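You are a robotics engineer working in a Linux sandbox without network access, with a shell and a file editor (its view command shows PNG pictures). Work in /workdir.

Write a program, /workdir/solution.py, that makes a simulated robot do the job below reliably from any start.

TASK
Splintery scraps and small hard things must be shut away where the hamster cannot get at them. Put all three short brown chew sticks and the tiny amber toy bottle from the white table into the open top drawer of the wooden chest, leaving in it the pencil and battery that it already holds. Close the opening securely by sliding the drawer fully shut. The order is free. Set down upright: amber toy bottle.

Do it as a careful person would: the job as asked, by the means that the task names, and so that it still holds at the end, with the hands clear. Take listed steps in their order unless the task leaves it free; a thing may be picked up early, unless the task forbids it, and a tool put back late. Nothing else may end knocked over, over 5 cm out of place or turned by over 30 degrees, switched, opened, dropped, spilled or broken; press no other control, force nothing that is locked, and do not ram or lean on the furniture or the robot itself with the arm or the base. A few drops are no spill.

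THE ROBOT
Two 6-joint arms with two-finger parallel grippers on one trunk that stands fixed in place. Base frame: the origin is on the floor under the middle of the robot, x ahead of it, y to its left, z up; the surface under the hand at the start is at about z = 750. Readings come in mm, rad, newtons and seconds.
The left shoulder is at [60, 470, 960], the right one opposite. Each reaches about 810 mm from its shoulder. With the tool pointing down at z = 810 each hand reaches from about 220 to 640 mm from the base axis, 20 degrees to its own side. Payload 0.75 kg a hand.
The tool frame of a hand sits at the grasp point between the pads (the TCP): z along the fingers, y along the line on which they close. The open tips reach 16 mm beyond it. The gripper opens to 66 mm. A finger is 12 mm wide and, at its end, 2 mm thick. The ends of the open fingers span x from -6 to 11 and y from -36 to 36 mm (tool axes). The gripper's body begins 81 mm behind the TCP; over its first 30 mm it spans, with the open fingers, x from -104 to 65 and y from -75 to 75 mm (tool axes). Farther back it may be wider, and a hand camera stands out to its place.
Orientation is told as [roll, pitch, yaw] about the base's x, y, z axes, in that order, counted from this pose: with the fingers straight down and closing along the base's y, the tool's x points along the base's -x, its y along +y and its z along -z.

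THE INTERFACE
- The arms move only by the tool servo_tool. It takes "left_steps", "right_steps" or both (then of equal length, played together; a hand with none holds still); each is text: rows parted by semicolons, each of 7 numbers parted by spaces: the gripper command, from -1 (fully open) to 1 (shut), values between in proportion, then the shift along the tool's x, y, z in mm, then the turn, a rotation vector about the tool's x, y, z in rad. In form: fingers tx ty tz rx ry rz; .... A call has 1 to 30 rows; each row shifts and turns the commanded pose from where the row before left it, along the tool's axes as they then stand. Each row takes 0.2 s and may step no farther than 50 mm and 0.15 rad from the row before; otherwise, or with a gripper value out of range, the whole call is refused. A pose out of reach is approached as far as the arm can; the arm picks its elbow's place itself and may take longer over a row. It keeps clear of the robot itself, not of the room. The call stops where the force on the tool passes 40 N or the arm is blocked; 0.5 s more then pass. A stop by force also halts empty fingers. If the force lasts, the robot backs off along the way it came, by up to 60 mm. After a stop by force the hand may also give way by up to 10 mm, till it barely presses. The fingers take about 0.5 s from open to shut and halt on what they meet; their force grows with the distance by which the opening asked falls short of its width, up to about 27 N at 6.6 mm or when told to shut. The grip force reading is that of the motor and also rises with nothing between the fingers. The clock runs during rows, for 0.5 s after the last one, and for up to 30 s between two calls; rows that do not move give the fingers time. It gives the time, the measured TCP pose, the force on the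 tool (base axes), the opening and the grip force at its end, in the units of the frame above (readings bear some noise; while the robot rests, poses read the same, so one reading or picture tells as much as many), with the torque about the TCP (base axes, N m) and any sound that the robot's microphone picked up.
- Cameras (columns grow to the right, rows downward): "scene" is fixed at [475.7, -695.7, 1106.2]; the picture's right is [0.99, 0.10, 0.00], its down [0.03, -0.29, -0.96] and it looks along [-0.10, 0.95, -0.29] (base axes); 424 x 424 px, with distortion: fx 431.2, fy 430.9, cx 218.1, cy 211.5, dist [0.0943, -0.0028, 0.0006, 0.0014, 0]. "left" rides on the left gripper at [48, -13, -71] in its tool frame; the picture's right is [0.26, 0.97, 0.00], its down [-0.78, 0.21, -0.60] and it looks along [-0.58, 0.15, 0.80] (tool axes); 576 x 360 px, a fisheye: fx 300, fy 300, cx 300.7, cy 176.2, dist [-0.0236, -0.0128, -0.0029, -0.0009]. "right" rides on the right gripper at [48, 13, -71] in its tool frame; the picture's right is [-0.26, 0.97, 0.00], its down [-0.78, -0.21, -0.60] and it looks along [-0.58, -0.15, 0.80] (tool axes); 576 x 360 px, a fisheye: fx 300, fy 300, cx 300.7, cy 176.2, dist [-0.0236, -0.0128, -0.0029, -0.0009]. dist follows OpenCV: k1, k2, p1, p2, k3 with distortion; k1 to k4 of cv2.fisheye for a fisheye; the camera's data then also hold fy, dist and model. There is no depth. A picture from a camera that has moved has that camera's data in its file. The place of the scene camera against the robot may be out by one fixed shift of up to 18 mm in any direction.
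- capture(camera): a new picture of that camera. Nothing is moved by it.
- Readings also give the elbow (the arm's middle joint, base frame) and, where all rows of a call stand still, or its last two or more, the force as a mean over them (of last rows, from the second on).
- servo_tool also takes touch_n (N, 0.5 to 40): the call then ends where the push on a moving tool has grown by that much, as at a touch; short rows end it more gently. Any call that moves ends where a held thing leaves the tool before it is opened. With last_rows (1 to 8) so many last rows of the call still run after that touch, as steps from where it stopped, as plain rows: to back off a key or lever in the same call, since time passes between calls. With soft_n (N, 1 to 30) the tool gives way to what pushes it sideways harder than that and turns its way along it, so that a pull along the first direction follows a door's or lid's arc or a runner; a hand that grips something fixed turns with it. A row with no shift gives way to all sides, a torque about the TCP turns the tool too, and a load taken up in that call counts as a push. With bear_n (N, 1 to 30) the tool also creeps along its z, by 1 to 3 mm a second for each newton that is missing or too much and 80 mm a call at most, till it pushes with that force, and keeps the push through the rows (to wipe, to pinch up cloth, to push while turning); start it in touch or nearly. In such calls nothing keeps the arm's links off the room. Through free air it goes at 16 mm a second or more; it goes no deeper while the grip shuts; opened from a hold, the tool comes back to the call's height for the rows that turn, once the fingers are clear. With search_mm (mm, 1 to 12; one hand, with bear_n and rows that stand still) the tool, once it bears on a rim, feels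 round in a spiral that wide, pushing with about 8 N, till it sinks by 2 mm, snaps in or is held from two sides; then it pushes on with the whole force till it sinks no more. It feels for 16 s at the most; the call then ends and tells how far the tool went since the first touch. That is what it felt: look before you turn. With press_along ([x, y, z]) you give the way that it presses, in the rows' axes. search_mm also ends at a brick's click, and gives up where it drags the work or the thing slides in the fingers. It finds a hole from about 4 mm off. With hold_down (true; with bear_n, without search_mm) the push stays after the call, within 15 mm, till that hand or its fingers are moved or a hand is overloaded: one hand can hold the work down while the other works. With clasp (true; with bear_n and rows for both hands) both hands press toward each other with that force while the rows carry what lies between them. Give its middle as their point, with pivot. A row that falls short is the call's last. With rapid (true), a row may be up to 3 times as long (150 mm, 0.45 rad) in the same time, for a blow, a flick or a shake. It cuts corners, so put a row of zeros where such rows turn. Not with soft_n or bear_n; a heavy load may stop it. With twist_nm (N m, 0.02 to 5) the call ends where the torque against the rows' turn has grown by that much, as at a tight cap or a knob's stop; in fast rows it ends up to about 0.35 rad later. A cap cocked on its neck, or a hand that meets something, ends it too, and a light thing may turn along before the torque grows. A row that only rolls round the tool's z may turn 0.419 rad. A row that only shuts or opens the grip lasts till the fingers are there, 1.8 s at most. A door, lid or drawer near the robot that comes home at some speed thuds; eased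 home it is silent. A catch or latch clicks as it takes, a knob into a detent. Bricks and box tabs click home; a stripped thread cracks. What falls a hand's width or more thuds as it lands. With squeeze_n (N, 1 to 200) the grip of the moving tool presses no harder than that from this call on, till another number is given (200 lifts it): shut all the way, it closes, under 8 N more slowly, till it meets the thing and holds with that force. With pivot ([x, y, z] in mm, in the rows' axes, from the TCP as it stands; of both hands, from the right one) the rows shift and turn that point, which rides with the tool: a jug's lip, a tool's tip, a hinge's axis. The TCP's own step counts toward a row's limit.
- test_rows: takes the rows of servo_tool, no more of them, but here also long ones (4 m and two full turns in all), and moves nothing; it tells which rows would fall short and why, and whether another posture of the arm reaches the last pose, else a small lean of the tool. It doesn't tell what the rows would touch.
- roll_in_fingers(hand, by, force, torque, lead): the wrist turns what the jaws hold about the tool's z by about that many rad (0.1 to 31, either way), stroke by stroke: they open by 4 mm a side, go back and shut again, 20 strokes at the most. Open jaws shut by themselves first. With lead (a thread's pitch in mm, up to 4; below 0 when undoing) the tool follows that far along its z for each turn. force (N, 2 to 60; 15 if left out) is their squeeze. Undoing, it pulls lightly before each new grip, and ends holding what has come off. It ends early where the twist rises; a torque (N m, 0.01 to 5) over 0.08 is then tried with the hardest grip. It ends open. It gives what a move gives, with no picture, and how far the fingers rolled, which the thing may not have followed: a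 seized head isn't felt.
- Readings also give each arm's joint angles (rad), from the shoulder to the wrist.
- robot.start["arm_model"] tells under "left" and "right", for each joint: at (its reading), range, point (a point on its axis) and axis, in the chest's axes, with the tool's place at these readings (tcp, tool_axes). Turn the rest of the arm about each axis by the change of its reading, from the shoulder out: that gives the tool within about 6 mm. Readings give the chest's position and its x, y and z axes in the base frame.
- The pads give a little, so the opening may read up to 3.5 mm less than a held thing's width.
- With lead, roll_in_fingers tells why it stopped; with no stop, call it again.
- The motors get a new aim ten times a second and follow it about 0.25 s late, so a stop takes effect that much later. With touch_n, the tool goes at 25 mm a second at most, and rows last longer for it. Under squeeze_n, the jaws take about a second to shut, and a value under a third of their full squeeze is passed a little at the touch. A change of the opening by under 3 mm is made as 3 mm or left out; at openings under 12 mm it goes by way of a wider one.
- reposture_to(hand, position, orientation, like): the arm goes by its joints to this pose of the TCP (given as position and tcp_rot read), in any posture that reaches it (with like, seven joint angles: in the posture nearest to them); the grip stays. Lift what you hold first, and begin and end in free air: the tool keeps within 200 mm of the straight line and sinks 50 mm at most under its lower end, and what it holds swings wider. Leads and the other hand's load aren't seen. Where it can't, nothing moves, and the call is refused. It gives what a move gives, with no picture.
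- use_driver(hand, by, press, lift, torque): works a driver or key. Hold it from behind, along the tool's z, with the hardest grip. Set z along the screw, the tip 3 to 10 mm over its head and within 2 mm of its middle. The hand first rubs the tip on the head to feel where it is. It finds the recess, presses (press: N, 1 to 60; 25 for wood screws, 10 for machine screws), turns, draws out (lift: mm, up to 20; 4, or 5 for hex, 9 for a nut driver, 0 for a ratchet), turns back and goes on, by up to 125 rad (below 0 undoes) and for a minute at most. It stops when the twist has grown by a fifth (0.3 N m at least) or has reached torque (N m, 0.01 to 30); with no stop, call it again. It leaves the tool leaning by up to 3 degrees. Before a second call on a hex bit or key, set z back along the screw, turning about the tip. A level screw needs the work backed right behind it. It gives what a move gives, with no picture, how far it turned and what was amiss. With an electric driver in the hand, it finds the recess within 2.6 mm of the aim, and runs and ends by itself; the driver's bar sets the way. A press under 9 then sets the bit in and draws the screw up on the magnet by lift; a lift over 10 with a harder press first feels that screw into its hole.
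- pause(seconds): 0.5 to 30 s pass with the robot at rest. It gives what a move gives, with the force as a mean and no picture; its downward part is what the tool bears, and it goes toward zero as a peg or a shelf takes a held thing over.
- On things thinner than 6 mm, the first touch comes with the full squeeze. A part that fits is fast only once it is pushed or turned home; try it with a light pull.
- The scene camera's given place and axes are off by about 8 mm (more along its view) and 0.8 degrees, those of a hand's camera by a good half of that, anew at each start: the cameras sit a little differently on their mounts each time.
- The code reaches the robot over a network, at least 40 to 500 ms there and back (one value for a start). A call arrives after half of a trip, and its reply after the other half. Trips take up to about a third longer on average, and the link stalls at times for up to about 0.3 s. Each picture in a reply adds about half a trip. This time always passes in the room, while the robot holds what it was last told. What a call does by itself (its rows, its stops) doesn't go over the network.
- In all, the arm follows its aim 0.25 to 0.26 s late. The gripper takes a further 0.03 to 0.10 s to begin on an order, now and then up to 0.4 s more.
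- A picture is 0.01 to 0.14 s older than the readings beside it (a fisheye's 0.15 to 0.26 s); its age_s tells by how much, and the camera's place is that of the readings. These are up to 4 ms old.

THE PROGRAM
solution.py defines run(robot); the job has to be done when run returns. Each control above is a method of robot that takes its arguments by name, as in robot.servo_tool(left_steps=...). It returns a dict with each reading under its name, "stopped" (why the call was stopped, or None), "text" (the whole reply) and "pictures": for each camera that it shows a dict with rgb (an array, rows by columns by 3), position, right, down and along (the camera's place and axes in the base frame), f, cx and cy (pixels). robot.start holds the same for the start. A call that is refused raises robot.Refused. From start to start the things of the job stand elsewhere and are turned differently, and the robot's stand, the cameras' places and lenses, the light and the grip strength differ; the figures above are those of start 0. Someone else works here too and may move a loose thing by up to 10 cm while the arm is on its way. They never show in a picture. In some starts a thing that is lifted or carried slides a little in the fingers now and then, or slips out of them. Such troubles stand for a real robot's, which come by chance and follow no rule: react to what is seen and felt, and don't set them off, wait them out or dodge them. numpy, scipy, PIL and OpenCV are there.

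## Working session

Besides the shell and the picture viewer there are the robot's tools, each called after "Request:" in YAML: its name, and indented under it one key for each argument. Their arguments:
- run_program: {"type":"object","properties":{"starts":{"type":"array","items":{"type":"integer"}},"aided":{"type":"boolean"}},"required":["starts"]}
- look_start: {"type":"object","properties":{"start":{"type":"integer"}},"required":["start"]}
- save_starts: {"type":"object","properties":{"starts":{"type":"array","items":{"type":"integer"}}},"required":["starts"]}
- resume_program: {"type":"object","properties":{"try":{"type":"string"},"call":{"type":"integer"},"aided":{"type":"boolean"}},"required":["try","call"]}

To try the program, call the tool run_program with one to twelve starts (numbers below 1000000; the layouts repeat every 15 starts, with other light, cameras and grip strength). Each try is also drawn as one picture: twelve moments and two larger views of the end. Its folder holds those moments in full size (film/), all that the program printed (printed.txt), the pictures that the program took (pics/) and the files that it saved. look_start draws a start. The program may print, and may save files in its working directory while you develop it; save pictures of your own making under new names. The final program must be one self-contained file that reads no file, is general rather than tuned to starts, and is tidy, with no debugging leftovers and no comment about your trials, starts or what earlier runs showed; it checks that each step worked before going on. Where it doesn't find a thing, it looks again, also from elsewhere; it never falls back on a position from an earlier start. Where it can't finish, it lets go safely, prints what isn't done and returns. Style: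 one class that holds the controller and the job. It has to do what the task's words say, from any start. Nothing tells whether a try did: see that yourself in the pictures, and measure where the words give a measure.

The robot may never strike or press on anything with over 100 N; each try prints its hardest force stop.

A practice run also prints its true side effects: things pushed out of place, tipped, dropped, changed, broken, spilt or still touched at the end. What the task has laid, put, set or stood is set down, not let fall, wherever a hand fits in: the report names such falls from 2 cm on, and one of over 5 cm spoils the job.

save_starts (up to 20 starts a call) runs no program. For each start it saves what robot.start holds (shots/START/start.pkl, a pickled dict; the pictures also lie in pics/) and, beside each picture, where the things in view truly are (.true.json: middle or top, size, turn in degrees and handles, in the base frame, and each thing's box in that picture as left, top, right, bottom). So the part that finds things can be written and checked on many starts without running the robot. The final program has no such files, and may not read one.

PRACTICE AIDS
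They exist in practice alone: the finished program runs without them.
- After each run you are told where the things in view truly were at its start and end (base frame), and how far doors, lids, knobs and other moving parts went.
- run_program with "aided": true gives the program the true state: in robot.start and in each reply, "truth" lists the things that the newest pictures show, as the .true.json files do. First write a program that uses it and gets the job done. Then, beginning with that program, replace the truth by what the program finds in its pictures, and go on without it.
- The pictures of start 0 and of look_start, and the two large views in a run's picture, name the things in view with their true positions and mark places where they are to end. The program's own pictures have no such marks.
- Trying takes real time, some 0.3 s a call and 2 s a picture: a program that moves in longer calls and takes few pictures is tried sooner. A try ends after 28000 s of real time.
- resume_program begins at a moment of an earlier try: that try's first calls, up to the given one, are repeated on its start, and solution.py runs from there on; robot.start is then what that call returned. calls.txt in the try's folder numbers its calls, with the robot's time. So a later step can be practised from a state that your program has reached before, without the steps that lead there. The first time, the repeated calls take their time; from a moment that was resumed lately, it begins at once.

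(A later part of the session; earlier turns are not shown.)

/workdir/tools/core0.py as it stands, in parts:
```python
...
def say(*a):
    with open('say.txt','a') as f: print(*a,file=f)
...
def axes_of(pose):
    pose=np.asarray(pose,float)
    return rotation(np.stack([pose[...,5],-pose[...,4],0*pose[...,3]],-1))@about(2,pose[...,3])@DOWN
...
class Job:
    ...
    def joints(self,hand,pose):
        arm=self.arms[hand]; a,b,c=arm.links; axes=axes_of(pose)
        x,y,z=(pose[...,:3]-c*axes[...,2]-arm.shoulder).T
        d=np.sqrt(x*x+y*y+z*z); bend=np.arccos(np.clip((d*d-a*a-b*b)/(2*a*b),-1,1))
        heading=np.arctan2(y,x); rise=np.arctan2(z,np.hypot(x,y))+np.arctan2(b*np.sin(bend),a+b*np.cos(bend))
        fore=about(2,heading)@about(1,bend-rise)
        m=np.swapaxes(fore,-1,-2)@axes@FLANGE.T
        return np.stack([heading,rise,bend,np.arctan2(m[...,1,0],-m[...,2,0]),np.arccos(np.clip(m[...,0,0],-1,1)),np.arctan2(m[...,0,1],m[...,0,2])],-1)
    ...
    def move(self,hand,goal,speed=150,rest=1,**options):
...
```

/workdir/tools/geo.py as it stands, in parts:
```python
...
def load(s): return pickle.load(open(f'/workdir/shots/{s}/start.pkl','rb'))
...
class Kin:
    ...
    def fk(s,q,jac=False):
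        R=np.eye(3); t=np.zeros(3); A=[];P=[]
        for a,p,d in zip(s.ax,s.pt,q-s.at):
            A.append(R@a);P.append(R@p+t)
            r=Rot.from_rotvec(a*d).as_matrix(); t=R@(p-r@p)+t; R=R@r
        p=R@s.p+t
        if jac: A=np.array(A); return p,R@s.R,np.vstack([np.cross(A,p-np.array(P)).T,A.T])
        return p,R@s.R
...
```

```bash
cd /workdir && cut -c1-210 runs/008_start0/say.txt; for s in 5 8 9 12; do echo == $s; tail -n 22 runs/008_start$s/say.txt | cut -c1-200; done
```

```text
right 3.1 [ 330. -420. 1020.] [0. 0. 0.] err [-1.4  0.8  3. ] [0.2 0.1 0.9] jerr [ -7.   9.  -2.  16.   6. -14.] F [13.5, 3.2, 2.1] []
left 4.9 [ 494.8  285.  1025.9] [-23.1   0.   -0. ] err [-0.6  0.7  0.7] [-0.  -0.4  0.1] jerr [ 2. -2. -6. -2. 11.  2.] F [-20.3, 7.9, -9.5] []
left 7.8 [494.6 237.3 970.1] [21.1  0.  -0. ] err [ 0.7 -1.  -2.9] [0.1 0.  0.3] jerr [-3. -7. -3.  5. -2. -5.] F [-9.0, 5.5, -1.0] []
left 11.7 [520.7 310.2 942.2] [-56.9   0.   -0. ] err [ 0.1 -1.5 -6.8] [ 0.  -0.7 -0.1] jerr [ -0. -15.  -2.  -7.  -2.   1.] F [2.2, -1.2, 0.9] []
left 15.7 [431.8   1.9 966.4] [-51.6   9.3 -11.7] err [ 1.  -0.4  1.3] [-0.1  0.3  0.4] jerr [ -2.  -8. -20.   9.  13.  -1.] F [-20.0, 26.2, -7.9] []
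left 20.4 [ 330.  450. 1020.] [0. 0. 0.] err [-2.2 -1.7  0. ] [-0.3  0.4 -1.1] jerr [  7.  12.  11. -19.  -7.  15.] F [13.9, -1.6, 3.2] []
right 23.8 [ 500.1 -174.7  993.6] [79.  0.  0.] err [ 1.7 -0.9 -0.1] [-0.4 -0.3  0.1] jerr [ -4.  -9. -16.   4.  10.   3.] F [-25.6, -17.4, -9.1] []
right 27.5 [ 458.8 -105.9  947.2] [4. 0. 0.] err [ 0.2  0.2 -2. ] [ 0.2  0.2 -0.2] jerr [ 2. -2.  3. -5. -5. -1.] F [-10.1, -10.8, -1.2] []
right 30.4 [ 487.6 -127.8  900.6] [44.  0.  0.] err [-1.8  2.7  0.5] [-0.  -0.5  0.2] jerr [  3.  -6. -13.   9.  12.   2.] F [-5.5, -3.2, 3.9] []
right 33.0 [ 483. -168.  936.] [35.5  0.   0. ] err [ -3.    2.1 -10.9] [ 0.1 -1.1 -0.5] jerr [  5. -18.   4.   4.  -2.   3.] F [21.2, 15.5, 0.4] []
right 35.1 [ 483. -168.  876.] [35.5  0.   0. ] err [0.6 0.3 2.8] [-0.2  0.5  0.7] jerr [ -2.  11.  10.   4. -13.   1.] F [2.9, 2.4, 6.1] []
right 37.6 [ 483. -168.  816.] [35.5  0.   0. ] err [-0.5  2.5  1.4] [0.5 0.1 0.1] jerr [ 4. -0. -5.  1.  3. -5.] F [5.2, 2.0, 5.9] []
right 39.7 [ 483. -168.  791.] [35.5  0.   0. ] err [-1.   1.2 -0.3] [ 0.2  0.1 -0.1] jerr [ 4. -0.  1. -2. -1.  2.] F [3.3, 3.8, 6.5] []
right 42.4 [ 483. -168.  936.] [35.5  0.   0. ] err [ 1.9  1.5 -1.1] [-0.2 -0.1  0.1] jerr [ -1. -11. -15.   3.   4.   3.] F [-1.7, -1.1, -9.3] []
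right 44.2 [ 430. -114.  936.] [6. 0. 0.] err [-0.2 -0.   0.6] [ 0.1 -0.3 -0.3] jerr [ 0. -4. -9. -0. 12. -2.] F [18.6, 16.3, 2.2] []
right 46.5 [ 430. -114.  876.] [6. 0. 0.] err [-0.3  0.8 -0.5] [0.2 0.2 0.1] jerr [ 2.  1.  4. -1. -7. -1.] F [3.5, 2.5, 5.5] []
right 48.8 [ 430. -114.  816.] [6. 0. 0.] err [-0.4  0.1 -0.6] [ 0.  -0.1 -0.1] jerr [ 1. -2. -2. -0.  2.  1.] F [3.0, 4.4, 4.7] []
right 50.9 [ 430. -114.  791.] [6. 0. 0.] err [ 0.1 -0.2  0.8] [ 0.  -0.1 -0.1] jerr [-0. -0. -3. -0.  6. -0.] F [3.0, 4.3, 5.7] []
right 53.6 [ 430. -114.  936.] [6. 0. 0.] err [2.7 0.4 2.3] [-0.2  0.4  0.2] jerr [ -2.  -2. -12.  -3.   3.   2.] F [-1.4, -0.6, -8.5] []
right 55.7 [ 574.3 -102.9  935.7] [4.  9.8 7. ] err [-4.6 -3.5 -1.1] [-0.1  0.6  0.8] jerr [ -2.  39.  77.   5. -54.   1.] F [-9.1, -6.3, 0.8] []
right 57.7 [ 574.3 -102.9  875.7] [4.  9.8 7. ] err [ 1.3  1.  -1.7] [-0.  -0.   0.1] jerr [ -0. -20. -33.   1.  13.   1.] F [4.8, 3.3, 5.7] []
right 60.1 [ 574.3 -102.9  815.7] [4.  9.8 7. ] err [ 2.8  2.4 11. ] [-0.   0.8  0.4] jerr [  1.   3. -29.  -3.  17.   2.] F [5.9, 2.8, 6.4] []
right 62.2 [ 574.3 -102.9  790.7] [4.  9.8 7. ] err [ 0.2  1.2 -2.4] [ 0.1  0.1 -0. ] jerr [ 2. -8. -8. -2. -1.  1.] F [4.7, 2.7, 4.8] []
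right 65.0 [ 574.3 -102.9  935.7] [4.  9.8 7. ] err [-6.5 -4.4 22.4] [-0.2  1.8  1.4] jerr [ 0. 40.  0.  1. -0.  4.] F [-7.7, -5.7, -0.4] []
right 69.0 [ 330. -420. 1020.] [0. 0. 0.] err [-1.3  0.6  2.9] [0.2 0.9 0.7] jerr [-4. 17.  6.  9. -7. -9.] F [12.7, 4.1, 3.0] []
left 70.2 [ 325.1  449.7 1000. ] [-0.1  0.5 -1. ] err [-0.3 -0.5  2.5] [-0.   0.9 -0.1] jerr [-1. 13.  3. -1. -5. -1.] F [2.7, 0.2, 6.4] []
left 72.1 [367.4 357.  980.8] [ 0.   9.4 -3.5] err [-2.   0.5  1.5] [ 0.3  0.2 -0.6] jerr [  5.  12.   7. -11.  -2.   4.] F [-12.0, 5.4, -2.4] []
left 75.8 [367.4 357.  830.8] [ 0.   9.4 -3.5] err [ 0.4 -2.3  1.7] [ 0.2  0.6 -0.5] jerr [-3.  7.  3. -9. -9.  1.] F [3.2, -1.3, 6.8] []
left 78.7 [402.4 356.9 830.8] [ 0.   9.5 -3.1] err [-1.6 -2.5  0. ] [-0.4 -0.2 -0.1] jerr [-7.  1.  0. -3.  4.  2.] F [-18.4, 3.2, 3.7] []
   drawer -10 [340.0]
left 81.1 [441.7 357.  830.6] [ 0.  11.8 -3.5] err [-6.1 -2.7 -0.7] [-0.2 -1.  -0.1] jerr [-9.  5.  8. -8. 12.  0.] F [-28.4, 4.4, 11.8] []
   drawer 30 [306.6]
left 83.5 [480.6 357.2 830.3] [ 0.  16.  -4.3] err [-4.  -2.9 -1.6] [ 0.  -1.1 -0.1] jerr [-7. -2. -1. -8. 17. -2.] F [-28.5, 1.8, 10.2] []
   drawer 70 [269.2]
left 85.9 [519.5 357.4 830. ] [ 0.  20.2 -5. ] err [-4.1 -3.2 -1.9] [ 0. -1.  0.] jerr [-8. -1.  1. -2. 15. -7.] F [-30.5, 2.5, 9.6] []
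   drawer 110 [233.6, 0.0]
left 88.4 [558.4 357.5 829.5] [ 0.  24.4 -5.5] err [-3.1 -2.6 -2.2] [-0.3 -1.1 -0.3] jerr [ -3.  -3.  -2. -18.  16.  16.] F [-31.6, 2.4, 9.1] []
   drawer 150 [192.9, 0.0]
left 90.8 [597.3 357.6 828.9] [ 0.  28.7 -6. ] err [-2.8 -1.9 -2.6] [ 0.4 -1.1 -0.3] jerr [ -2.  -4.  -3. -17.  18.   6.] F [-32.3, 2.1, 9.5] []
   drawer 190 [152.6, 0.0, 0.0]
left 93.2 [636.3 357.7 828.3] [ 0.  33.  -6.4] err [-2.9 -1.5 -2.7] [ 0.4 -1.   0. ] jerr [-3. -2. -1. -1. 15. -9.] F [-34.3, 2.9, 8.1] []
   drawer 230 [113.0, 0.0, 0.0, 0.0]
left 95.7 [675.3 357.8 827.6] [ 0.  37.3 -6.8] err [-3.2 -0.9 -3.1] [-0.  -0.9 -0. ] jerr [-2. -0.  4. -5. 11.  3.] F [-34.4, 2.1, 8.2] []
   drawer 270 [73.2, 0.0, 0.0, 0.0, 0.0]
left 98.1 [714.4 357.8 826.8] [ 0.  41.6 -7.1] err [ 0.1 -0.5 -3.6] [ 0.4 -0.4 -0.1] jerr [ 0. -9. -8. -7.  5. -0.] F [-39.4, 3.6, 6.7] []
   drawer 310 [30.0, 0.0, 0.0, 0.0, 0.0]
STOP stopped in row 2 (left hand): the force on the tool passed its limit at 40 N (the readings are from after the stop); the commanded pose is now the measured one
left 99.3 [722.2 357.8 826.7] [ 0.  42.5 -7.2] err [-5.7 -1.  -3.7] [ 0.2 -1.  -0.2] jerr [ -2.   8.  21. -13.   3.   5.] F [8.0, -2.5, -0.8] []
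   drawer 318 [27.2, 0.0, 0.0, 0.0, 0.0]
left 102.3 [665.6 357.7 827.8] [ 0.  36.2 -6.7] err [ 0.2  1.6 -4.2] [ 0.2 -0.4  0.2] jerr [ 2. -9. -5.  2.  2. -3.] F [20.7, -3.2, -8.0] []
left 104.3 [665.6 357.7 947.8] [ 0.  36.2 -6.7] err [-1.3  1.1 -2.8] [-0.  -0.1  0.3] jerr [-0.  1. 10.  8. -6. -5.] F [-0.8, 0.2, -9.3] []
== 5
   drawer 70 [267.0]
left 83.4 [371.7 159.3 830.3] [  0.   12.1 -12.1] err [-10.5  -5.9   0.7] [ 1.2 -1.3 -0.3] jerr [-20.   5.   2. -26.  15. -22.] F [-28.3, 14.9, 14.5] []
   drawer 110 [230.0, 0.0]
left 85.8 [410.8 159.7 830. ] [  0.   15.2 -13.4] err [-8.6 -7.9  0.3] [ 1.3 -1.1 -0.7] jerr [-18.   1.  -1. -31.   9. -17.] F [-28.0, 15.1, 12.9] []
   drawer 150 [191.8, 0.0]
left 88.2 [450.  160.  829.7] [  0.   18.5 -14.7] err [-7.2 -9.2 -0.4] [ 0.5 -0.7 -0.9] jerr [-19.  -1.  -1. -25.  -0.  -7.] F [-29.3, 13.1, 12.4] []
   drawer 190 [154.0, 0.0, 0.0]
left 90.5 [489.1 160.3 829.2] [  0.   22.  -15.9] err [ -8.8 -10.4  -0.9] [-0.  -1.  -0.9] jerr [-20.  -1.   0. -33.   4.   6.] F [-30.7, 13.4, 10.9] []
   drawer 230 [118.7, 0.0, 0.0]
left 92.9 [528.2 160.5 828.8] [  0.   25.6 -16.9] err [-13.  -13.8  -6.8] [-1.2 -1.6 -0.8] jerr [-30. -10.   3. -26.   3.  13.] F [-32.0, 12.7, 9.7] []
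   drawer 270 [83.7, 0.0, 0.0, 0.0]
left 95.3 [567.3 160.7 828.2] [  0.   29.4 -17.9] err [-11.4 -13.5  -6.9] [-1.  -1.6 -0.8] jerr [-26. -10.   1. -26.   5.  13.] F [-27.6, 9.6, 7.8] []
   drawer 310 [42.2, 0.0, 0.0, 0.0]
left 96.7 [575.1 160.7 828.1] [  0.   30.1 -18.1] err [-12.2 -13.4  -6.9] [-0.5 -1.7 -1. ] jerr [-25.  -8.   5. -39.   4.  16.] F [-34.4, 13.4, 5.5] []
   drawer 318 [35.3, 0.0, 0.0, 0.0]
left 98.1 [582.9 160.8 828. ] [  0.   30.9 -18.3] err [-13.3 -13.3  -6.9] [-0.3 -1.8 -0.8] jerr [-27.  -5.   8. -30.   7.   3.] F [-35.6, 15.2, 4.4] []
   drawer 326 [28.4, 0.0, 0.0, 0.0]
STOP stopped in row 2 (left hand): the force on the tool passed its limit at 40 N (the readings are from after the stop); the commanded pose is now the measured one
left 99.1 [590.7 160.8 827.8] [  0.   31.7 -18.5] err [-18.6 -14.6  -7.7] [-0.4 -2.3 -0.7] jerr [-33.   3.  24. -29.   7.  -2.] F [8.5, -6.0, -1.7] []
   drawer 334 [23.8, 0.0, 0.0, 0.0]
left 102.0 [518.4 160.5 828.9] [  0.   24.7 -16.7] err [-1.2  1.9 -3.2] [ 0.4 -0.4  0.5] jerr [  1.  -4.   2.   4.   6. -10.] F [13.8, -8.3, -7.3] []
left 103.9 [518.4 160.5 948.9] [  0.   24.7 -16.7] err [ 0.2 -0.5  5.7] [ 0.2  0.4 -0. ] jerr [ -2.   8.  -6.   8.   7. -10.] F [-1.6, 1.7, -8.9] []
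== 8
   drawer 150 [192.2]
left 77.7 [499.2 209.5 829.5] [  0.   21.5 -12.8] err [ -7.9 -11.1  -0.6] [-1.8 -0.8 -0.7] jerr [-23.  -0.   0. -18.   4.  22.] F [-24.4, 4.4, 7.7] []
   drawer 190 [156.1, 0.0]
left 79.8 [538.2 209.7 829. ] [  0.   25.3 -13.8] err [ -7.5 -11.6  -1.5] [-1.1 -0.7 -0.9] jerr [-22.  -2.   2. -22.  -0.  14.] F [-24.0, 5.3, 8.2] []
   drawer 230 [115.8, 0.0]
left 82.0 [577.3 209.9 828.5] [  0.   29.2 -14.7] err [ -7.4 -11.9  -2. ] [-1.  -0.7 -0.9] jerr [-22.  -2.   3. -19.  -1.  11.] F [-26.2, 6.2, 7.6] []
   drawer 270 [75.9, 0.0]
left 84.2 [616.3 210.  827.8] [  0.   33.2 -15.5] err [ -7.1 -12.6  -2.1] [-1.1 -1.  -1. ] jerr [-21.  -3.  -1. -24.   6.  18.] F [-28.2, 7.8, 8.0] []
   drawer 310 [35.7, 0.0, 0.0]
left 85.3 [624.2 210.1 827.7] [  0.   34.  -15.7] err [ -7.6 -12.6  -2.2] [-1.2 -0.6 -1.1] jerr [-21.  -0.   8. -23.  -7.  18.] F [-25.9, 5.2, 7.1] []
   drawer 318 [28.1, 0.0, 0.0]
left 86.5 [632.  210.1 827.6] [  0.   34.8 -15.8] err [ -7.6 -12.9  -2.4] [-0.8 -1.  -0.7] jerr [-22.  -3.  -1. -11.   9.   1.] F [-30.0, 7.0, 4.4] []
   drawer 326 [20.6, 0.0, 0.0, 0.0]
left 87.6 [639.8 210.1 827.4] [  0.   35.6 -16. ] err [ -5.5 -13.   -2.3] [-1.  -0.6 -0.9] jerr [-21.  -7.  -6. -12.   2.   7.] F [-28.8, 7.4, 5.4] []
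   drawer 334 [10.4, 0.0, 0.0, 0.0]
left 88.8 [647.6 210.1 827.3] [  0.   36.4 -16.1] err [ -6.6 -13.1  -2.2] [-1.1 -0.9 -1.1] jerr [-20.  -4.  -2. -27.   4.  21.] F [-29.4, 7.2, 5.2] []
   drawer 342 [3.2, 0.0, 0.0, 0.0]
STOP stopped in row 3 (left hand): the force on the tool passed its limit at 40 N (the readings are from after the stop); the commanded pose is now the measured one
left 89.9 [655.4 210.2 827.1] [  0.   37.2 -16.3] err [-11.4 -16.4  -2.1] [-1.2 -1.7 -1.1] jerr [-27.   3.   5. -30.  17.  17.] F [4.4, -1.5, 1.3] []
   drawer 350 [-0.0, 0.0, 0.0, 0.0]
left 92.3 [567.5 209.8 828.6] [  0.   28.2 -14.5] err [ 2.4  4.2 -0.1] [-0.3  0.9  0.3] jerr [  6.   2.  10.  21. -19.  -7.] F [15.8, -7.0, -8.3] []
left 94.0 [567.5 209.8 948.6] [  0.   28.2 -14.5] err [ 0.9  2.8 -1.2] [-0.2  0.2  0.7] jerr [ 1. -1.  2. 17. -1. -6.] F [0.7, 0.3, -8.1] []
== 9
left 70.3 [367.3 406.6 830.8] [ 0.   9.8 -2. ] err [-0.6  0.3  2.6] [ 0.3  0.3 -0.4] jerr [  5.  12.   5. -14.   1.  11.] F [2.0, -2.1, 6.3] []
left 72.6 [402.3 406.5 830.8] [ 0.   9.8 -1.8] err [-2.8 -0.8  0.9] [-0.2 -0.6 -0.1] jerr [-2.  5.  2. -5. 13.  4.] F [-25.1, 3.7, 8.4] []
   drawer -10 [340.0]
left 74.8 [442.  406.5 830.7] [ 0.  11.  -1.8] err [-5.  -0.7  0.8] [-1.3 -1.2 -0.1] jerr [-2.  5.  2. -7. 25. 27.] F [-32.4, 2.7, 10.5] []
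   drawer 30 [303.3]
left 77.0 [480.8 406.6 830.4] [ 0.  15.3 -2.3] err [-3.8 -1.3 -0.1] [-1.3 -1.   0.1] jerr [-4.  2.  0. -1. 19. 20.] F [-31.3, 4.0, 13.6] []
   drawer 70 [266.9]
left 79.2 [519.6 406.7 830.1] [ 0.  19.6 -2.7] err [-3.5 -2.4 -1.2] [-1.1 -1.2  0. ] jerr [-6. -2. -4. -1. 24. 13.] F [-30.9, 2.2, 12.3] []
   drawer 110 [230.8, 0.0]
left 81.4 [558.5 406.8 829.6] [ 0.  23.9 -3. ] err [-8.3 -2.3 -8.6] [-0.3 -2.4 -0. ] jerr [ -5. -11.   4.  -8.  28.   6.] F [-30.6, -0.5, 10.2] []
   drawer 150 [197.2, 0.0]
left 83.6 [597.4 406.9 829.1] [ 0.  28.3 -3.3] err [-8.4 -2.4 -9. ] [ 0.1 -2.5 -0. ] jerr [-5. -9.  5. -6. 29. -2.] F [-36.8, -0.8, 8.1] []
   drawer 190 [157.5, 0.0, 0.0]
left 85.8 [636.4 406.9 828.4] [ 0.  32.6 -3.6] err [-7.9 -2.9 -9.3] [-0.1 -2.3 -0.1] jerr [-5. -8.  6. -8. 25.  3.] F [-36.3, -1.5, 6.7] []
   drawer 230 [117.1, 0.0, 0.0]
left 88.0 [675.4 407.  827.8] [ 0.  37.  -3.8] err [-5.8 -3.3 -9.8] [-0.  -2.2  0. ] jerr [ -6. -12.  -3.   0.  29.  -6.] F [-38.2, -1.8, 7.2] []
   drawer 270 [75.2, 0.0, 0.0]
STOP stopped in row 8 (left hand): the force on the tool passed its limit at 40 N (the readings are from after the stop); the commanded pose is now the measured one
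left 90.2 [714.4 407.  827. ] [ 0.  41.3 -4. ] err [ -6.2  -3.8 -10.3] [ 0.3 -2.2 -0.1] jerr [ -6. -10.   1.  -2.  28. -10.] F [10.4, -1.6, -1.8] []
   drawer 310 [35.6, 0.0, 0.0]
left 92.3 [665.6 407.  827.9] [ 0.  35.9 -3.7] err [-3.6  1.4 -3. ] [ 0.3 -0.3  0.1] jerr [ 2.  4. 17. -0. -8. -4.] F [21.1, -1.5, -5.8] []
left 94.0 [665.6 407.  947.9] [ 0.  35.9 -3.7] err [-0.5 -0.8  2.2] [-0.   0.5 -0.2] jerr [ -1.   8.  10.  -4. -12.   2.] F [-1.9, 1.7, -8.2] []
== 12
   drawer 110 [229.3, 0.0]
left 71.9 [509.2 258.7 829.7] [  0.   21.2 -10. ] err [-5.7 -9.  -0.3] [-0.2 -0.8 -0.5] jerr [-19.  -0.  -2. -14.  11.  -4.] F [-28.9, 5.3, 11.9] []
   drawer 150 [193.0, 0.0]
left 74.1 [548.2 258.9 829.2] [  0.   25.2 -10.9] err [ -9.3 -10.   -4.9] [-2.  -1.3 -0.4] jerr [-23.  -4.   7. -12.   8.  21.] F [-29.6, 5.6, 11.6] []
   drawer 190 [157.3, 0.0, 0.0, 0.0]
left 76.2 [587.2 259.1 828.6] [  0.   29.2 -11.7] err [ -7.  -10.5  -5.1] [-1.1 -1.1 -0.3] jerr [-21.  -7.   1.  -3.   8.   1.] F [-32.2, 7.6, 9.5] []
   drawer 230 [115.0, 0.0, 0.0, 0.0]
left 78.4 [626.3 259.2 828. ] [  0.   33.3 -12.4] err [ -7.6 -10.7  -4.9] [-0.6 -1.3 -0.6] jerr [-19.  -5.   3. -18.  11.   5.] F [-32.8, 6.9, 9.3] []
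   drawer 270 [75.2, 0.0, 0.0, 0.0]
left 80.6 [665.4 259.4 827.3] [  0.   37.5 -13. ] err [ -6.9 -11.4  -4.8] [-0.8 -0.9 -0.6] jerr [-20.  -3.   7.  -4.   0.  -3.] F [-33.6, 7.5, 9.0] []
   drawer 310 [34.3, 0.0, 0.0, 0.0]
left 82.1 [673.2 259.4 827.2] [  0.   38.3 -13.2] err [ -4.4 -11.2  -5.1] [-1.3 -0.9 -0.6] jerr [-18. -11.  -8.  -8.   8.  11.] F [-30.3, 5.3, 5.6] []
   drawer 318 [23.6, 0.0, 0.0, 0.0]
left 83.3 [681.  259.4 827. ] [  0.   39.1 -13.3] err [ -6.8 -11.3  -4.7] [-0.7 -1.1 -0.4] jerr [-20.  -4.   3.   4.   8. -12.] F [-35.6, 8.3, 8.4] []
   drawer 326 [18.2, 0.0, 0.0, 0.0]
left 84.5 [688.8 259.4 826.9] [  0.   40.  -13.4] err [ -6.9 -11.1  -4.8] [-0.4 -1.  -1. ] jerr [-17.  -1.  10. -25.  -1.  11.] F [-35.7, 7.2, 7.4] []
   drawer 334 [10.2, 0.0, 0.0, 0.0]
STOP stopped in row 3 (left hand): the force on the tool passed its limit at 40 N (the readings are from after the stop); the commanded pose is now the measured one
left 85.8 [696.6 259.4 826.7] [  0.   40.8 -13.5] err [ -5.4 -13.1  -4.7] [-0.7 -0.6 -0.8] jerr [-21.  -7.   1.  -5.  -3.  -4.] F [11.3, -4.2, -0.4] []
   drawer 342 [0.2, 0.0, 0.0, 0.0]
left 88.2 [616.5 259.2 828.2] [  0.   32.3 -12.2] err [-1.5  2.7 -2.7] [-0.3  0.   0.4] jerr [ 2.  1. 12. 12. -9. -3.] F [18.7, -6.0, -6.5] []
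left 90.0 [616.5 259.2 948.2] [  0.   32.3 -12.2] err [ 0.5 -1.4  0.7] [-0.1 -0.2 -0.2] jerr [ -1.  -4. -10.  -6.   8.   5.] F [0.4, -0.4, -9.1] []
```

View /workdir/runs/008_start0/film.png

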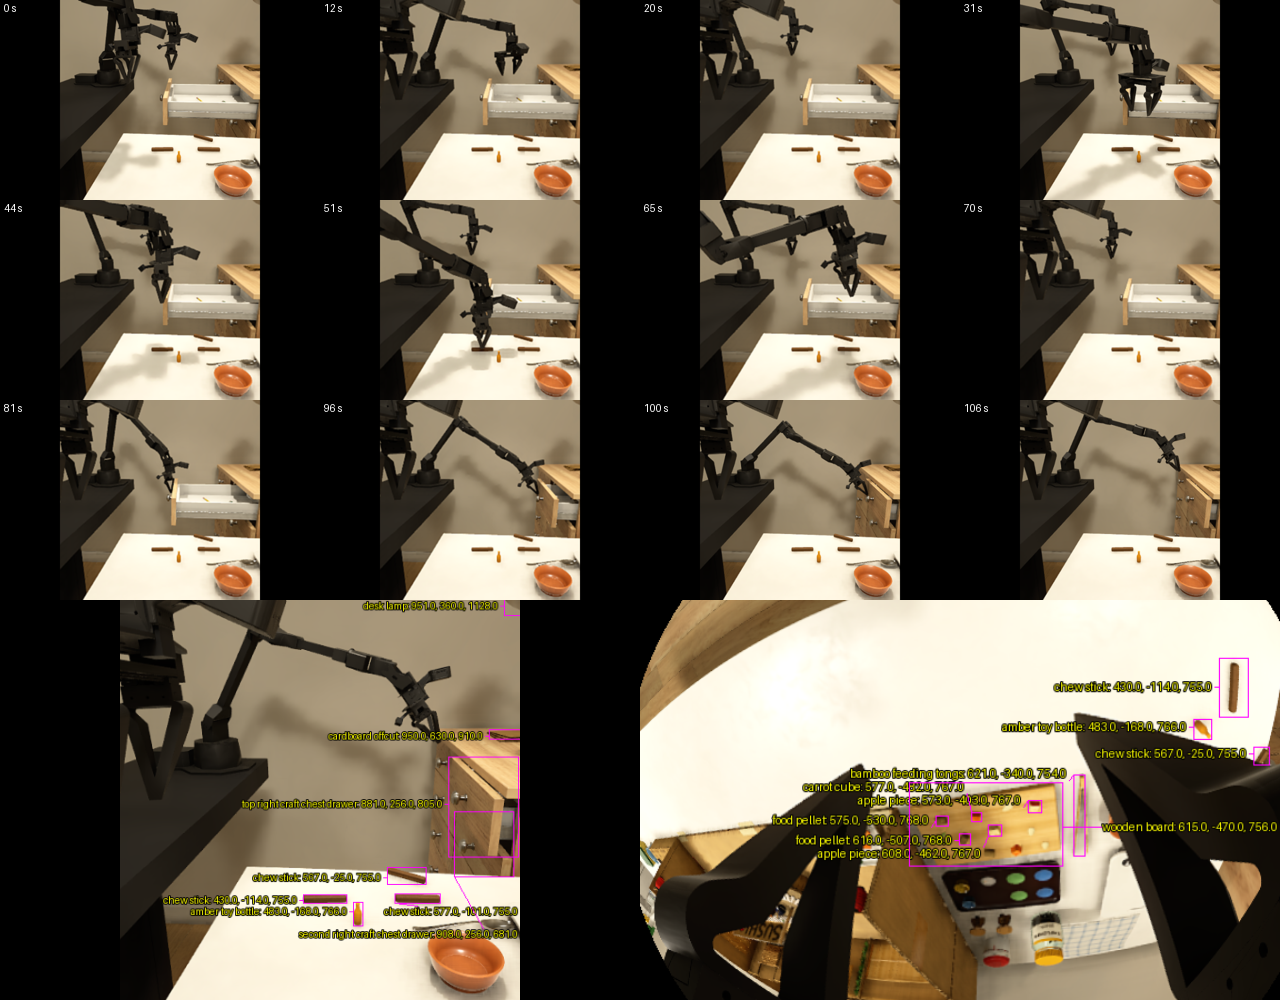

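```bash
cd /workdir
cat > tools/fric.py <<'E'
import sys; sys.path.insert(0,'/workdir/tools')
from geo import *
np.set_printoptions(precision=2,suppress=True,linewidth=200)
for run in sys.argv[1:]:
    L=pickle.load(open(f'runs/{run}/log.pkl','rb')); h='left'
    K=Kin(L[0][1],h); old=np.array(L[0][1][h+'_joint angles'])[K.k]
    print(run,K.k, np.array(L[0][1]['arm_model'][h]['range']))
    for k,r,e in L:
        if k!='go' or e[0]!=h: continue
        q=np.array(r[h+'_joint angles'])[K.k]; J=K.fk(q,True)[2].copy(); J[:3]/=1000
        tau=J.T@np.r_[r[h+'_ft_force'],r[h+'_wrist_torque']]
        print('%.0f'%r['time'],'q',q,'dq',np.sign((q-old).round(2)).astype(int),'tau',tau,r[h+'_ft_force']); old=q
E
python3 tools/fric.py 008_start0 008_start5
```

```text
008_start0 [0, 1, 3, 4, 5, 6] [[-3.05  3.05]
 [-1.82  1.22]
 [ 0.    0.  ]
 [ 0.03  3.11]
 [-3.05  3.05]
 [-1.83  2.2 ]
 [-3.05  3.05]]
5 q [ 0.4   0.41  1.11  0.    1.63 -0.  ] dq [-1  1 -1  0  1 -1] tau [0.3  2.68 6.51 0.05 3.98 0.02] [-20.3, 7.9, -9.5]
8 q [ 0.49  0.5   1.17 -0.    1.48  0.86] dq [ 1  1  1  0 -1  1] tau [-0.29  0.09  2.37 -0.15  1.77  0.  ] [-9.0, 5.5, -1.0]
12 q [ 0.33  0.5   1.27  0.01  1.39 -0.66] dq [-1  0  1  1 -1 -1] tau [ 0.16 -0.79 -1.2   0.18 -0.79  0.04] [2.2, -1.2, 0.9]
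16 q [ 0.9   0.75  0.74 -0.01  1.39  0.  ] dq [ 1  1 -1 -1  0  1] tau [-0.35  4.16  8.05  0.03  6.43 -0.  ] [-20.0, 26.2, -7.9]
20 q [ 0.07 -0.29  2.01  0.02  1.41  0.06] dq [-1 -1  1  1  1  1] tau [ 0.06 -0.35 -4.7   0.26 -3.12  0.06] [13.9, -1.6, 3.2]
70 q [ 0.07 -0.3   2.08  0.02  1.34  0.06] dq [ 0 -1  1  0 -1  0] tau [-0.08 -1.22 -2.24 -0.04 -0.2  -0.02] [2.7, 0.2, 6.4]
72 q [ 0.35 -0.19  2.05  0.01  1.1   0.35] dq [ 1  1 -1 -1 -1  1] tau [-0.3   0.81  4.82 -0.09  2.99  0.02] [-12.0, 5.4, -2.4]
76 q [0.35 0.11 2.3  0.01 0.55 0.35] dq [ 1  1  1  0 -1  0] tau [ 0.1  -2.31 -2.7  -0.06 -0.56 -0.07] [3.2, -1.3, 6.8]
79 q [0.33 0.2  2.17 0.01 0.6  0.32] dq [-1  1 -1  0  1 -1] tau [0.99 0.42 6.07 0.18 2.88 0.01] [-18.4, 3.2, 3.7]
81 q [0.3  0.27 2.07 0.01 0.61 0.29] dq [-1  1 -1  0  1 -1] tau [ 1.35 -1.29  8.1   0.42  4.75  0.22] [-28.4, 4.4, 11.8]
84 q [0.27 0.34 1.97 0.01 0.56 0.26] dq [-1  1 -1  0 -1 -1] tau [ 2.4  -1.01  7.93  0.34  4.57  0.01] [-28.5, 1.8, 10.2]
86 q [0.25 0.41 1.87 0.01 0.52 0.24] dq [-1  1 -1  0 -1 -1] tau [2.34 0.03 9.29 0.63 5.59 0.09] [-30.5, 2.5, 9.6]
88 q [0.23 0.49 1.76 0.02 0.47 0.21] dq [-1  1 -1  1 -1 -1] tau [ 2.46  0.02  9.21  0.4   5.46 -0.01] [-31.6, 2.4, 9.1]
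91 q [0.21 0.56 1.64 0.02 0.44 0.2 ] dq [-1  1 -1  0 -1  0] tau [ 2.6  -0.44  8.66  0.33  5.24 -0.04] [-32.3, 2.1, 9.5]
93 q [0.2  0.65 1.52 0.   0.4  0.2 ] dq [-1  1 -1 -1 -1  0] tau [2.18 0.4  9.19 0.41 5.42 0.1 ] [-34.3, 2.9, 8.1]
96 q [0.18 0.74 1.38 0.01 0.37 0.18] dq [-1  1 -1  0 -1 -1] tau [ 2.65  0.07  8.28  0.25  5.01 -0.05] [-34.4, 2.1, 8.2]
98 q [0.17 0.85 1.2  0.01 0.36 0.17] dq [-1  1 -1  0 -1 -1] tau [2.05 1.15 8.92 0.38 5.19 0.14] [-39.4, 3.6, 6.7]
99 q [0.17 0.86 1.19 0.01 0.36 0.16] dq [ 0  1 -1  0  0  0] tau [ 0.76 -0.8  -2.26 -0.04 -1.31 -0.1 ] [8.0, -2.5, -0.8]
102 q [ 0.18  0.73  1.41 -0.    0.37  0.19] dq [ 1 -1  1 -1  1  1] tau [-0.41  1.75 -4.06  0.03 -2.74  0.08] [20.7, -3.2, -8.0]
104 q [ 0.18  0.55  1.3  -0.01  0.66  0.18] dq [ 0 -1 -1  0  1  0] tau [-0.06  5.43  3.7   0.1   0.95  0.08] [-0.8, 0.2, -9.3]
008_start5 [0, 1, 3, 4, 5, 6] [[-3.05  3.05]
 [-1.82  1.22]
 [ 0.    0.  ]
 [ 0.03  3.11]
 [-3.05  3.05]
 [-1.83  2.2 ]
 [-3.05  3.05]]
4 q [ 0.86  0.39  1.15  0.    1.59 -0.  ] dq [-1 -1  1  0 -1 -1] tau [ 0.34 -0.91 -6.02  0.08 -4.47  0.03] [14.9, -18.7, 5.9]
7 q [ 0.97  0.5   1.15 -0.    1.49  0.86] dq [ 1  1  0 -1 -1  1] tau [-0.76  1.78  5.73 -0.21  4.26  0.  ] [-9.9, 17.0, -3.4]
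11 q [ 0.82  0.48  1.29  0.01  1.37 -0.67] dq [-1 -1  1  1 -1 -1] tau [ 0.2  -1.   -5.57 -0.01 -3.8   0.02] [13.7, -15.4, 1.9]
14 q [ 1.17  0.9   0.7  -0.01  1.02  0.  ] dq [ 1  1 -1 -1 -1  1] tau [-0.43  0.25  1.89 -0.2   1.99 -0.06] [-3.5, 9.9, 0.6]
20 q [ 0.06 -0.29  2.    0.03  1.42  0.05] dq [-1 -1  1  1  1  1] tau [ 0.67  2.06  2.21  0.54 -0.33 -0.01] [0.2, -2.5, -8.6]
67 q [ 0.05 -0.28  2.08  0.02  1.32  0.03] dq [ 0  1  1  0 -1 -1] tau [-0.23 -1.41 -2.15  0.02 -0.07  0.07] [1.9, 0.5, 6.7]
70 q [ 1.1  -0.11  1.98  0.    1.09  1.1 ] dq [ 1  1 -1 -1 -1  1] tau [-0.29  1.33  4.77 -0.04  2.63  0.04] [-4.6, 10.7, -3.9]
73 q [1.1  0.17 2.21 0.   0.58 1.1 ] dq [ 0  1  1  0 -1  0] tau [ 0.46 -2.18 -2.4   0.07 -0.47 -0.04] [0.3, -3.3, 6.1]
76 q [1.03 0.21 2.15 0.01 0.62 1.03] dq [-1  1 -1  1  1 -1] tau [2.96 0.14 8.59 0.96 4.27 0.41] [-22.1, 18.4, 6.8]
79 q [0.95 0.25 2.08 0.02 0.62 0.96] dq [-1  1 -1  1  1 -1] tau [ 3.69 -1.29  9.26  1.21  5.38  0.6 ] [-28.0, 19.4, 12.8]
81 q [0.87 0.3  2.02 0.02 0.6  0.88] dq [-1  1 -1  0 -1 -1] tau [ 3.17 -1.71  8.7   1.25  5.25  0.78] [-27.8, 17.7, 13.4]
83 q [0.81 0.34 1.96 0.03 0.56 0.81] dq [-1  1 -1  0 -1 -1] tau [ 3.75 -2.58  7.66  0.91  4.84  0.47] [-28.3, 14.9, 14.5]
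86 q [0.74 0.4  1.88 0.03 0.52 0.74] dq [-1  1 -1  1 -1 -1] tau [ 2.98 -2.29  7.73  0.64  4.65  0.44] [-28.0, 15.1, 12.9]
88 q [0.69 0.46 1.8  0.03 0.47 0.68] dq [-1  1 -1 -1 -1 -1] tau [ 3.57 -2.39  7.43  0.69  4.44  0.4 ] [-29.3, 13.1, 12.4]
90 q [0.65 0.52 1.71 0.04 0.45 0.61] dq [-1  1 -1  1 -1 -1] tau [ 3.5  -1.58  8.12  0.69  4.72  0.42] [-30.7, 13.4, 10.9]
93 q [0.61 0.6  1.61 0.03 0.41 0.57] dq [-1  1 -1 -1 -1 -1] tau [ 4.52 -0.17  9.12  0.81  5.5   0.16] [-32.0, 12.7, 9.7]
95 q [0.57 0.68 1.5  0.03 0.39 0.53] dq [-1  1 -1  0 -1 -1] tau [ 4.15 -0.02  7.4   0.47  4.55 -0.02] [-27.6, 9.6, 7.8]
97 q [0.56 0.69 1.48 0.04 0.38 0.52] dq [-1  1 -1  1  0 -1] tau [ 4.37  2.31 10.63  0.67  6.    0.12] [-34.4, 13.4, 5.5]
98 q [0.56 0.7  1.45 0.03 0.38 0.53] dq [ 0  1 -1 -1  0  1] tau [ 3.7   3.21 11.55  0.56  6.35  0.12] [-35.6, 15.2, 4.4]
99 q [0.56 0.71 1.44 0.03 0.38 0.53] dq [ 0  1 -1  0  0  0] tau [ 0.32 -0.44 -2.81  0.09 -1.52  0.03] [8.5, -6.0, -1.7]
102 q [ 0.59  0.57  1.64 -0.    0.42  0.6 ] dq [ 1 -1  1 -1  1  1] tau [-0.49  1.57 -3.51 -0.01 -2.39  0.06] [13.8, -8.3, -7.3]
104 q [ 0.6   0.38  1.49 -0.01  0.74  0.6 ] dq [ 0 -1 -1 -1  1  0] tau [-0.29  4.66  3.76 -0.    1.01  0.04] [-1.6, 1.7, -8.9]
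```

```bash
cd /workdir && tail -n 12 runs/008_start9/calls.txt | cut -c1-150; cat > solution.py <<'E'
import numpy as np
from scipy.spatial.transform import Rotation
np.set_printoptions(precision=1,suppress=True,linewidth=200)
def run(robot):
    s=robot.start
    print([k for k in s])
    for n in (12,18,24,30):
        R=Rotation.from_euler('xyz',s['left_tcp_rot']).as_matrix()@np.diag([-1.,1,-1])
        s=robot.servo_tool(left_steps=';'.join(['1 0 0 0 0 0 0']*12),bear_n=n,press_along=[float(v) for v in R[0]])
        print(n,s['time'],s['left_position'],s['left_ft_force'],s['stopped'],[t['now'] for t in s['truth'] if t['name'].endswith('drawer')][:1])
    print(s['text'][:700])
E
```

```text
51 79.2 s servo_tool
52 81.4 s servo_tool
53 83.6 s servo_tool
54 85.8 s servo_tool
55 88.0 s servo_tool
56 90.2 s servo_tool
57 90.3 s capture
58 90.4 s capture
59 92.3 s servo_tool
60 94.0 s servo_tool
61 95.2 s servo_tool
62 95.3 s capture
```

Request:
resume_program:
  try: "008_start9"
  call: 56
  aided: true

```text
start 9: the program ran to its end; ended at 95 s after 4 calls; force stops 5, the hardest at 40 N; side effects: none; picture: runs/009_start9/film.png
truly, at the start (base frame, mm): chew stick middle [306.0, 131.0, 755.0], turned 8.0 degrees; top right craft chest drawer inside top [623.0, 506.0, 790.0], turned -90.0 degrees; chew stick middle [479.0, 114.0, 755.0], turned 3.0 degrees; chew stick middle [536.0, 162.0, 755.0], turned -21.0 degrees; amber toy bottle middle [442.0, 35.0, 766.0], turned -116.0 degrees; top right craft chest drawer middle [569.0, 506.0, 805.0], slid to 340.0 (shut 0.0, open 343.0); feed bowl middle [610.0, -10.0, 767.0], turned -90.0 degrees; apple piece middle [573.0, -153.0, 767.0], turned 72.0 degrees; bamboo feeding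 tongs middle [621.0, -90.0, 754.0], turned -90.0 degrees; pencil middle [594.0, 509.0, 794.0], turned -73.0 degrees; tongs arm middle [622.0, -79.0, 754.0], turned to -0.0 degrees (shut 0.0, open 8.0); teaspoon middle [630.0, 80.0, 757.0], turned 5.0 degrees; carrot cube middle [577.0, -232.0, 767.0], turned 73.0 degrees; apple piece middle [608.0, -212.0, 767.0], turned -84.0 degrees; wooden board middle [615.0, -220.0, 756.0], turned -88.0 degrees
truly, at the end (base frame, mm): chew stick middle [306.0, 131.0, 755.0], turned 8.0 degrees; chew stick middle [479.0, 114.0, 755.0], turned 3.0 degrees; chew stick middle [536.0, 162.0, 755.0], turned -21.0 degrees; amber toy bottle middle [442.0, 35.0, 766.0], turned -116.0 degrees; top right craft chest drawer middle [886.0, 506.0, 805.0], slid to 22.4 (shut 0.0, open 343.0); pencil middle [912.0, 509.0, 794.0], turned -73.0 degrees; second right craft chest drawer middle [908.0, 506.0, 681.0], slid to 0.0 (shut 0.0, open 343.0); aa battery middle [1010.0, 493.0, 797.0], turned -70.0 degrees; teaspoon middle [630.0, 80.0, 757.0], turned 5.0 degrees; third right craft chest drawer middle [908.0, 506.0, 552.0], slid to 0.0 (shut 0.0, open 343.0); egg mini sushi middle [582.0, -436.0, 765.0], turned -105.0 degrees; carrot mini sushi middle [585.0, -404.0, 765.0], turned -56.0 degrees; mini sushi roll middle [582.0, -468.0, 765.0], turned -69.0 degrees; kitchen scale middle [810.0, 50.0, 759.0], turned -90.0 degrees; carrot cube middle [584.0, -503.0, 765.0], turned -93.0 degrees; carrot mini sushi middle [610.0, -417.0, 765.0], turned -101.0 degrees
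truly, parts that move: top right craft chest drawer slides from 0 (shut) to 343 (open) mm: 340 at the start, 22.4 to 340 on the way, 22.4 at the end; tongs arm turns from 0 (shut) to 8 (open) degrees: -0 at the start, -0 to -0 on the way, -0 at the end; kitchen scale tare button slides from 0 (shut) to 2 (open) mm: -0 at the start, -0 to -0 on the way, -0 at the end; second right craft chest drawer slides from 0 (shut) to 343 (open) mm: 0 at the start, 0 to 0 on the way, 0 at the end; third right craft chest drawer slides from 0 (shut) to 343 (open) mm: 0 at the start, 0 to 0 on the way, 0 at the end
['stopped', 'text', 'time', 'left_position', 'left_tcp_rot', 'left_ft_force', 'left_wrist_torque', 'left_opening', 'left_grip_force', 'left_joint angles', 'left_elbow', 'right_position', 'right_tcp_rot', 'right_ft_force', 'right_wrist_torque', 'right_opening', 'right_grip_force', 'right_joint angles', 'right_elbow', "left joints allow a turn about the tool's z of", 'chest position', 'chest axes', 'stops so far', 'stopped in row 8 (left hand)', 'truth', 'pictures', 'arm_model']
12 91.4 [709.5, 403.3, 812.7] [15.7, -1.6, -2.7] stopped in row 4 (left hand): the force on the tool passed its limit at 40 N (the readings are from after the stop); the commanded pose is now the measured one [32.3]
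18 92.7 [713.3, 403.2, 811.7] [17.2, -2.1, -1.2] stopped in row 4 (left hand): the force on the tool passed its limit at 40 N (the readings are from after the stop); the commanded pose is now the measured one [28.3]
24 93.9 [717.5, 402.8, 812.5] [15.6, -1.5, -0.7] stopped in row 4 (left hand): the force on the tool passed its limit at 40 N (the readings are from after the stop); the commanded pose is now the measured one [25.5]
30 95.1 [720.7, 402.7, 811.5] [16.7, -1.6, -1.0] stopped in row 4 (left hand): the force on the tool passed its limit at 40 N (the readings are from after the stop); the commanded pose is now the measured one [22.4]
time: 95.1
left_position: [720.7, 402.7, 811.5]
left_tcp_rot: [-0.08, -0.595, 0.03]
left_ft_force: [16.7, -1.6, -1.0]
left_mean force: [-12.55, 1.22, 0.42]
left_wrist_torque: [0.13, 0.38, -0.03]
left_opening: 0.0
left_grip_force: 0.3
left_joint angles: [0.099, 0.923, 0.0, 1.049, 0.014, 0.571, 0.094]
left_elbow: [334.0, 442.9, 1093.9]
right_position: [325.6, -422.7, 1020.0]
right_tcp_rot: [0.018, -0.004, 0.005]
right_ft_force: [3.1, 0.8, 3.1]
right_mean force: [3.66, 0.69, 2.48]
right_wrist_torque: [-0.02, 0.32, 0.02]
right_opening: 65.9
right_grip_force: 0.1
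right_joint angles: [0.166, -0.288, 0.0, 2.009, 0.017, 1.415, 0.155]
right_elbow: [31.9, -475.2, 1264.9]
left joints allow a turn about
```

```bash
cd /workdir
cp exp.py tools/exp_collect.py; cat > exp.py <<'E'
def run(robot):
    j=Job(robot); h='left'; j.arms[h].grip=1.
    def P(x,t,y=407,z=825):
        t=np.radians(t); psi=np.arctan2(y-470,x-60)
        pose=np.array([0,0,0,0,t*np.cos(psi),t*np.sin(psi)]); pose[:3]=[x,y,z]-16*axes_of(pose)[:,2]; return pose
    def dr(): say('   drawer',[t['now'] for t in j.state['truth'] if t['name'].endswith('drawer')][:1],j.state[h+'_joint angles'],j.state[h+'_wrist_torque'])
    x0=615; j.move(h,P(x0,25),speed=60); x0=660
    j.move(h,P(x0,12),speed=40); dr(); b=j.joints(h,P(x0,12))[2]; say(b)
    for t in range(16,56,4):
        xs=np.arange(600,800,.5); x=xs[np.argmin([abs(j.joints(h,P(x,t))[2]-b) for x in xs])]
        j.move(h,P(x,t),speed=40); dr()
        if j.state['stopped']: break
    robot.capture(camera='left')
    j.move(h,P(700,35),speed=60)
E
cat tools/core0.py exp.py > solution.py
```

```text
(no output)
```

Request:
resume_program:
  try: "008_start9"
  call: 54
  aided: true

```text
start 9: the program ran to its end; ended at 96 s after 7 calls; force stops 2, the hardest at 40 N; side effects: chest drawer12 is still touched; picture: runs/010_start9/film.png
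truly, at the start (base frame, mm): chew stick middle [306.0, 131.0, 755.0], turned 8.0 degrees; top right craft chest drawer inside top [623.0, 506.0, 790.0], turned -90.0 degrees; chew stick middle [479.0, 114.0, 755.0], turned 3.0 degrees; chew stick middle [536.0, 162.0, 755.0], turned -21.0 degrees; amber toy bottle middle [442.0, 35.0, 766.0], turned -116.0 degrees; top right craft chest drawer middle [569.0, 506.0, 805.0], slid to 340.0 (shut 0.0, open 343.0); feed bowl middle [610.0, -10.0, 767.0], turned -90.0 degrees; apple piece middle [573.0, -153.0, 767.0], turned 72.0 degrees; bamboo feeding tongs middle [621.0, -90.0, 754.0], turned -90.0 degrees; pencil middle [594.0, 509.0, 794.0], turned -73.0 degrees; tongs arm middle [622.0, -79.0, 754.0], turned to -0.0 degrees (shut 0.0, open 8.0); teaspoon middle [630.0, 80.0, 757.0], turned 5.0 degrees; carrot cube middle [577.0, -232.0, 767.0], turned 73.0 degrees; apple piece middle [608.0, -212.0, 767.0], turned -84.0 degrees; wooden board middle [615.0, -220.0, 756.0], turned -88.0 degrees
truly, at the end (base frame, mm): chew stick middle [306.0, 131.0, 755.0], turned 8.0 degrees; chew stick middle [479.0, 114.0, 755.0], turned 3.0 degrees; chew stick middle [536.0, 162.0, 755.0], turned -21.0 degrees; amber toy bottle middle [442.0, 35.0, 766.0], turned -116.0 degrees; top right craft chest drawer middle [853.0, 506.0, 805.0], slid to 55.8 (shut 0.0, open 343.0); second right craft chest drawer middle [908.0, 506.0, 681.0], slid to 0.0 (shut 0.0, open 343.0); teaspoon middle [630.0, 80.0, 757.0], turned 5.0 degrees; egg mini sushi middle [582.0, -436.0, 765.0], turned -105.0 degrees; carrot mini sushi middle [585.0, -404.0, 765.0], turned -56.0 degrees; mini sushi roll middle [582.0, -468.0, 765.0], turned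 -69.0 degrees; third right craft chest drawer middle [908.0, 506.0, 552.0], slid to 0.0 (shut 0.0, open 343.0); carrot cube middle [584.0, -503.0, 765.0], turned -93.0 degrees; carrot mini sushi middle [610.0, -417.0, 765.0], turned -101.0 degrees; food pellet middle [575.0, -280.0, 768.0], turned -87.0 degrees; egg mini sushi middle [613.0, -449.0, 765.0], turned -96.0 degrees; kitchen scale middle [810.0, 50.0, 759.0], turned -90.0 degrees
truly, parts that move: top right craft chest drawer slides from 0 (shut) to 343 (open) mm: 340 at the start, 55.8 to 340 on the way, 55.8 at the end; tongs arm turns from 0 (shut) to 8 (open) degrees: -0 at the start, -0 to -0 on the way, -0 at the end; kitchen scale tare button slides from 0 (shut) to 2 (open) mm: -0 at the start, -0 to -0 on the way, -0 at the end; second right craft chest drawer slides from 0 (shut) to 343 (open) mm: 0 at the start, 0 to 0 on the way, 0 at the end; third right craft chest drawer slides from 0 (shut) to 343 (open) mm: 0 at the start, 0 to 0 on the way, 0 at the end
```

```bash
cd /workdir && cut -c1-200 runs/010_start9/say.txt
```

```text
left 87.4 [608.3 407.8 839.5] [ 0.  24.8 -2.8] err [12.7 10.7  6.8] [1.4 2.7 0.6] jerr [ 19.  -5. -19.  14. -32. -16.] F [1.2, -1.0, -9.2] []
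STOP stopped in row 9 (left hand): the force on the tool passed its limit at 40 N (the readings are from after the stop); the commanded pose is now the measured one
left 89.9 [656.7 407.3 840.7] [ 0.  11.9 -1.3] err [ 9.4  9.8 17.2] [ 0.1  2.3 -0.1] jerr [ 18.  13. -28.  -2.   1.  17.] F [-6.3, 0.1, 0.0] []
   drawer [81.0] [0.086, 0.853, 0.0, 0.92, 0.002, 1.119, 0.087] [0.03, -0.43, -0.06]
0.7484315531956571
left 91.5 [670.6 407.4 840.4] [ 0.  15.9 -1.6] err [0.4 1.4 5.3] [0.3 0.3 0. ] jerr [ 2.  9.  1.  1.  3. -3.] F [2.7, 1.0, 7.9] []
   drawer [75.2] [0.099, 0.864, 0.0, 0.949, 0.0, 1.044, 0.105] [0.05, 0.21, -0.1]
left 92.8 [684.6 407.5 840. ] [ 0.  19.9 -2. ] err [-3.8  0.4  3.3] [-0.9 -0.6  0. ] jerr [ 0. 14. 13. -1. 11. 17.] F [-31.9, 5.0, 12.7] []
   drawer [67.8] [0.099, 0.869, 0.0, 0.96, 0.0, 0.974, 0.084] [-0.35, -0.22, -0.24]
STOP stopped in row 4 (left hand): the force on the tool passed its limit at 40 N (the readings are from after the stop); the commanded pose is now the measured one
left 94.1 [698.5 407.6 839.6] [ 0.  23.9 -2.3] err [-10.4  -1.   -2.9] [ 0.1 -2.7  0.1] jerr [-3.  8. 13. -3. 43. -3.] F [-11.2, 0.4, -2.2] []
   drawer [55.9] [0.099, 0.887, 0.0, 0.955, 0.002, 0.93, 0.101] [0.07, -0.33, 0.0]
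left 96.2 [690.9 407.9 838.1] [ 0.  34.8 -3.4] err [-2.  -1.2 -6.6] [-0.1 -0.6 -0.1] jerr [-2. -8.  5. -2. -3.  1.] F [21.8, -3.9, -8.7] []
```

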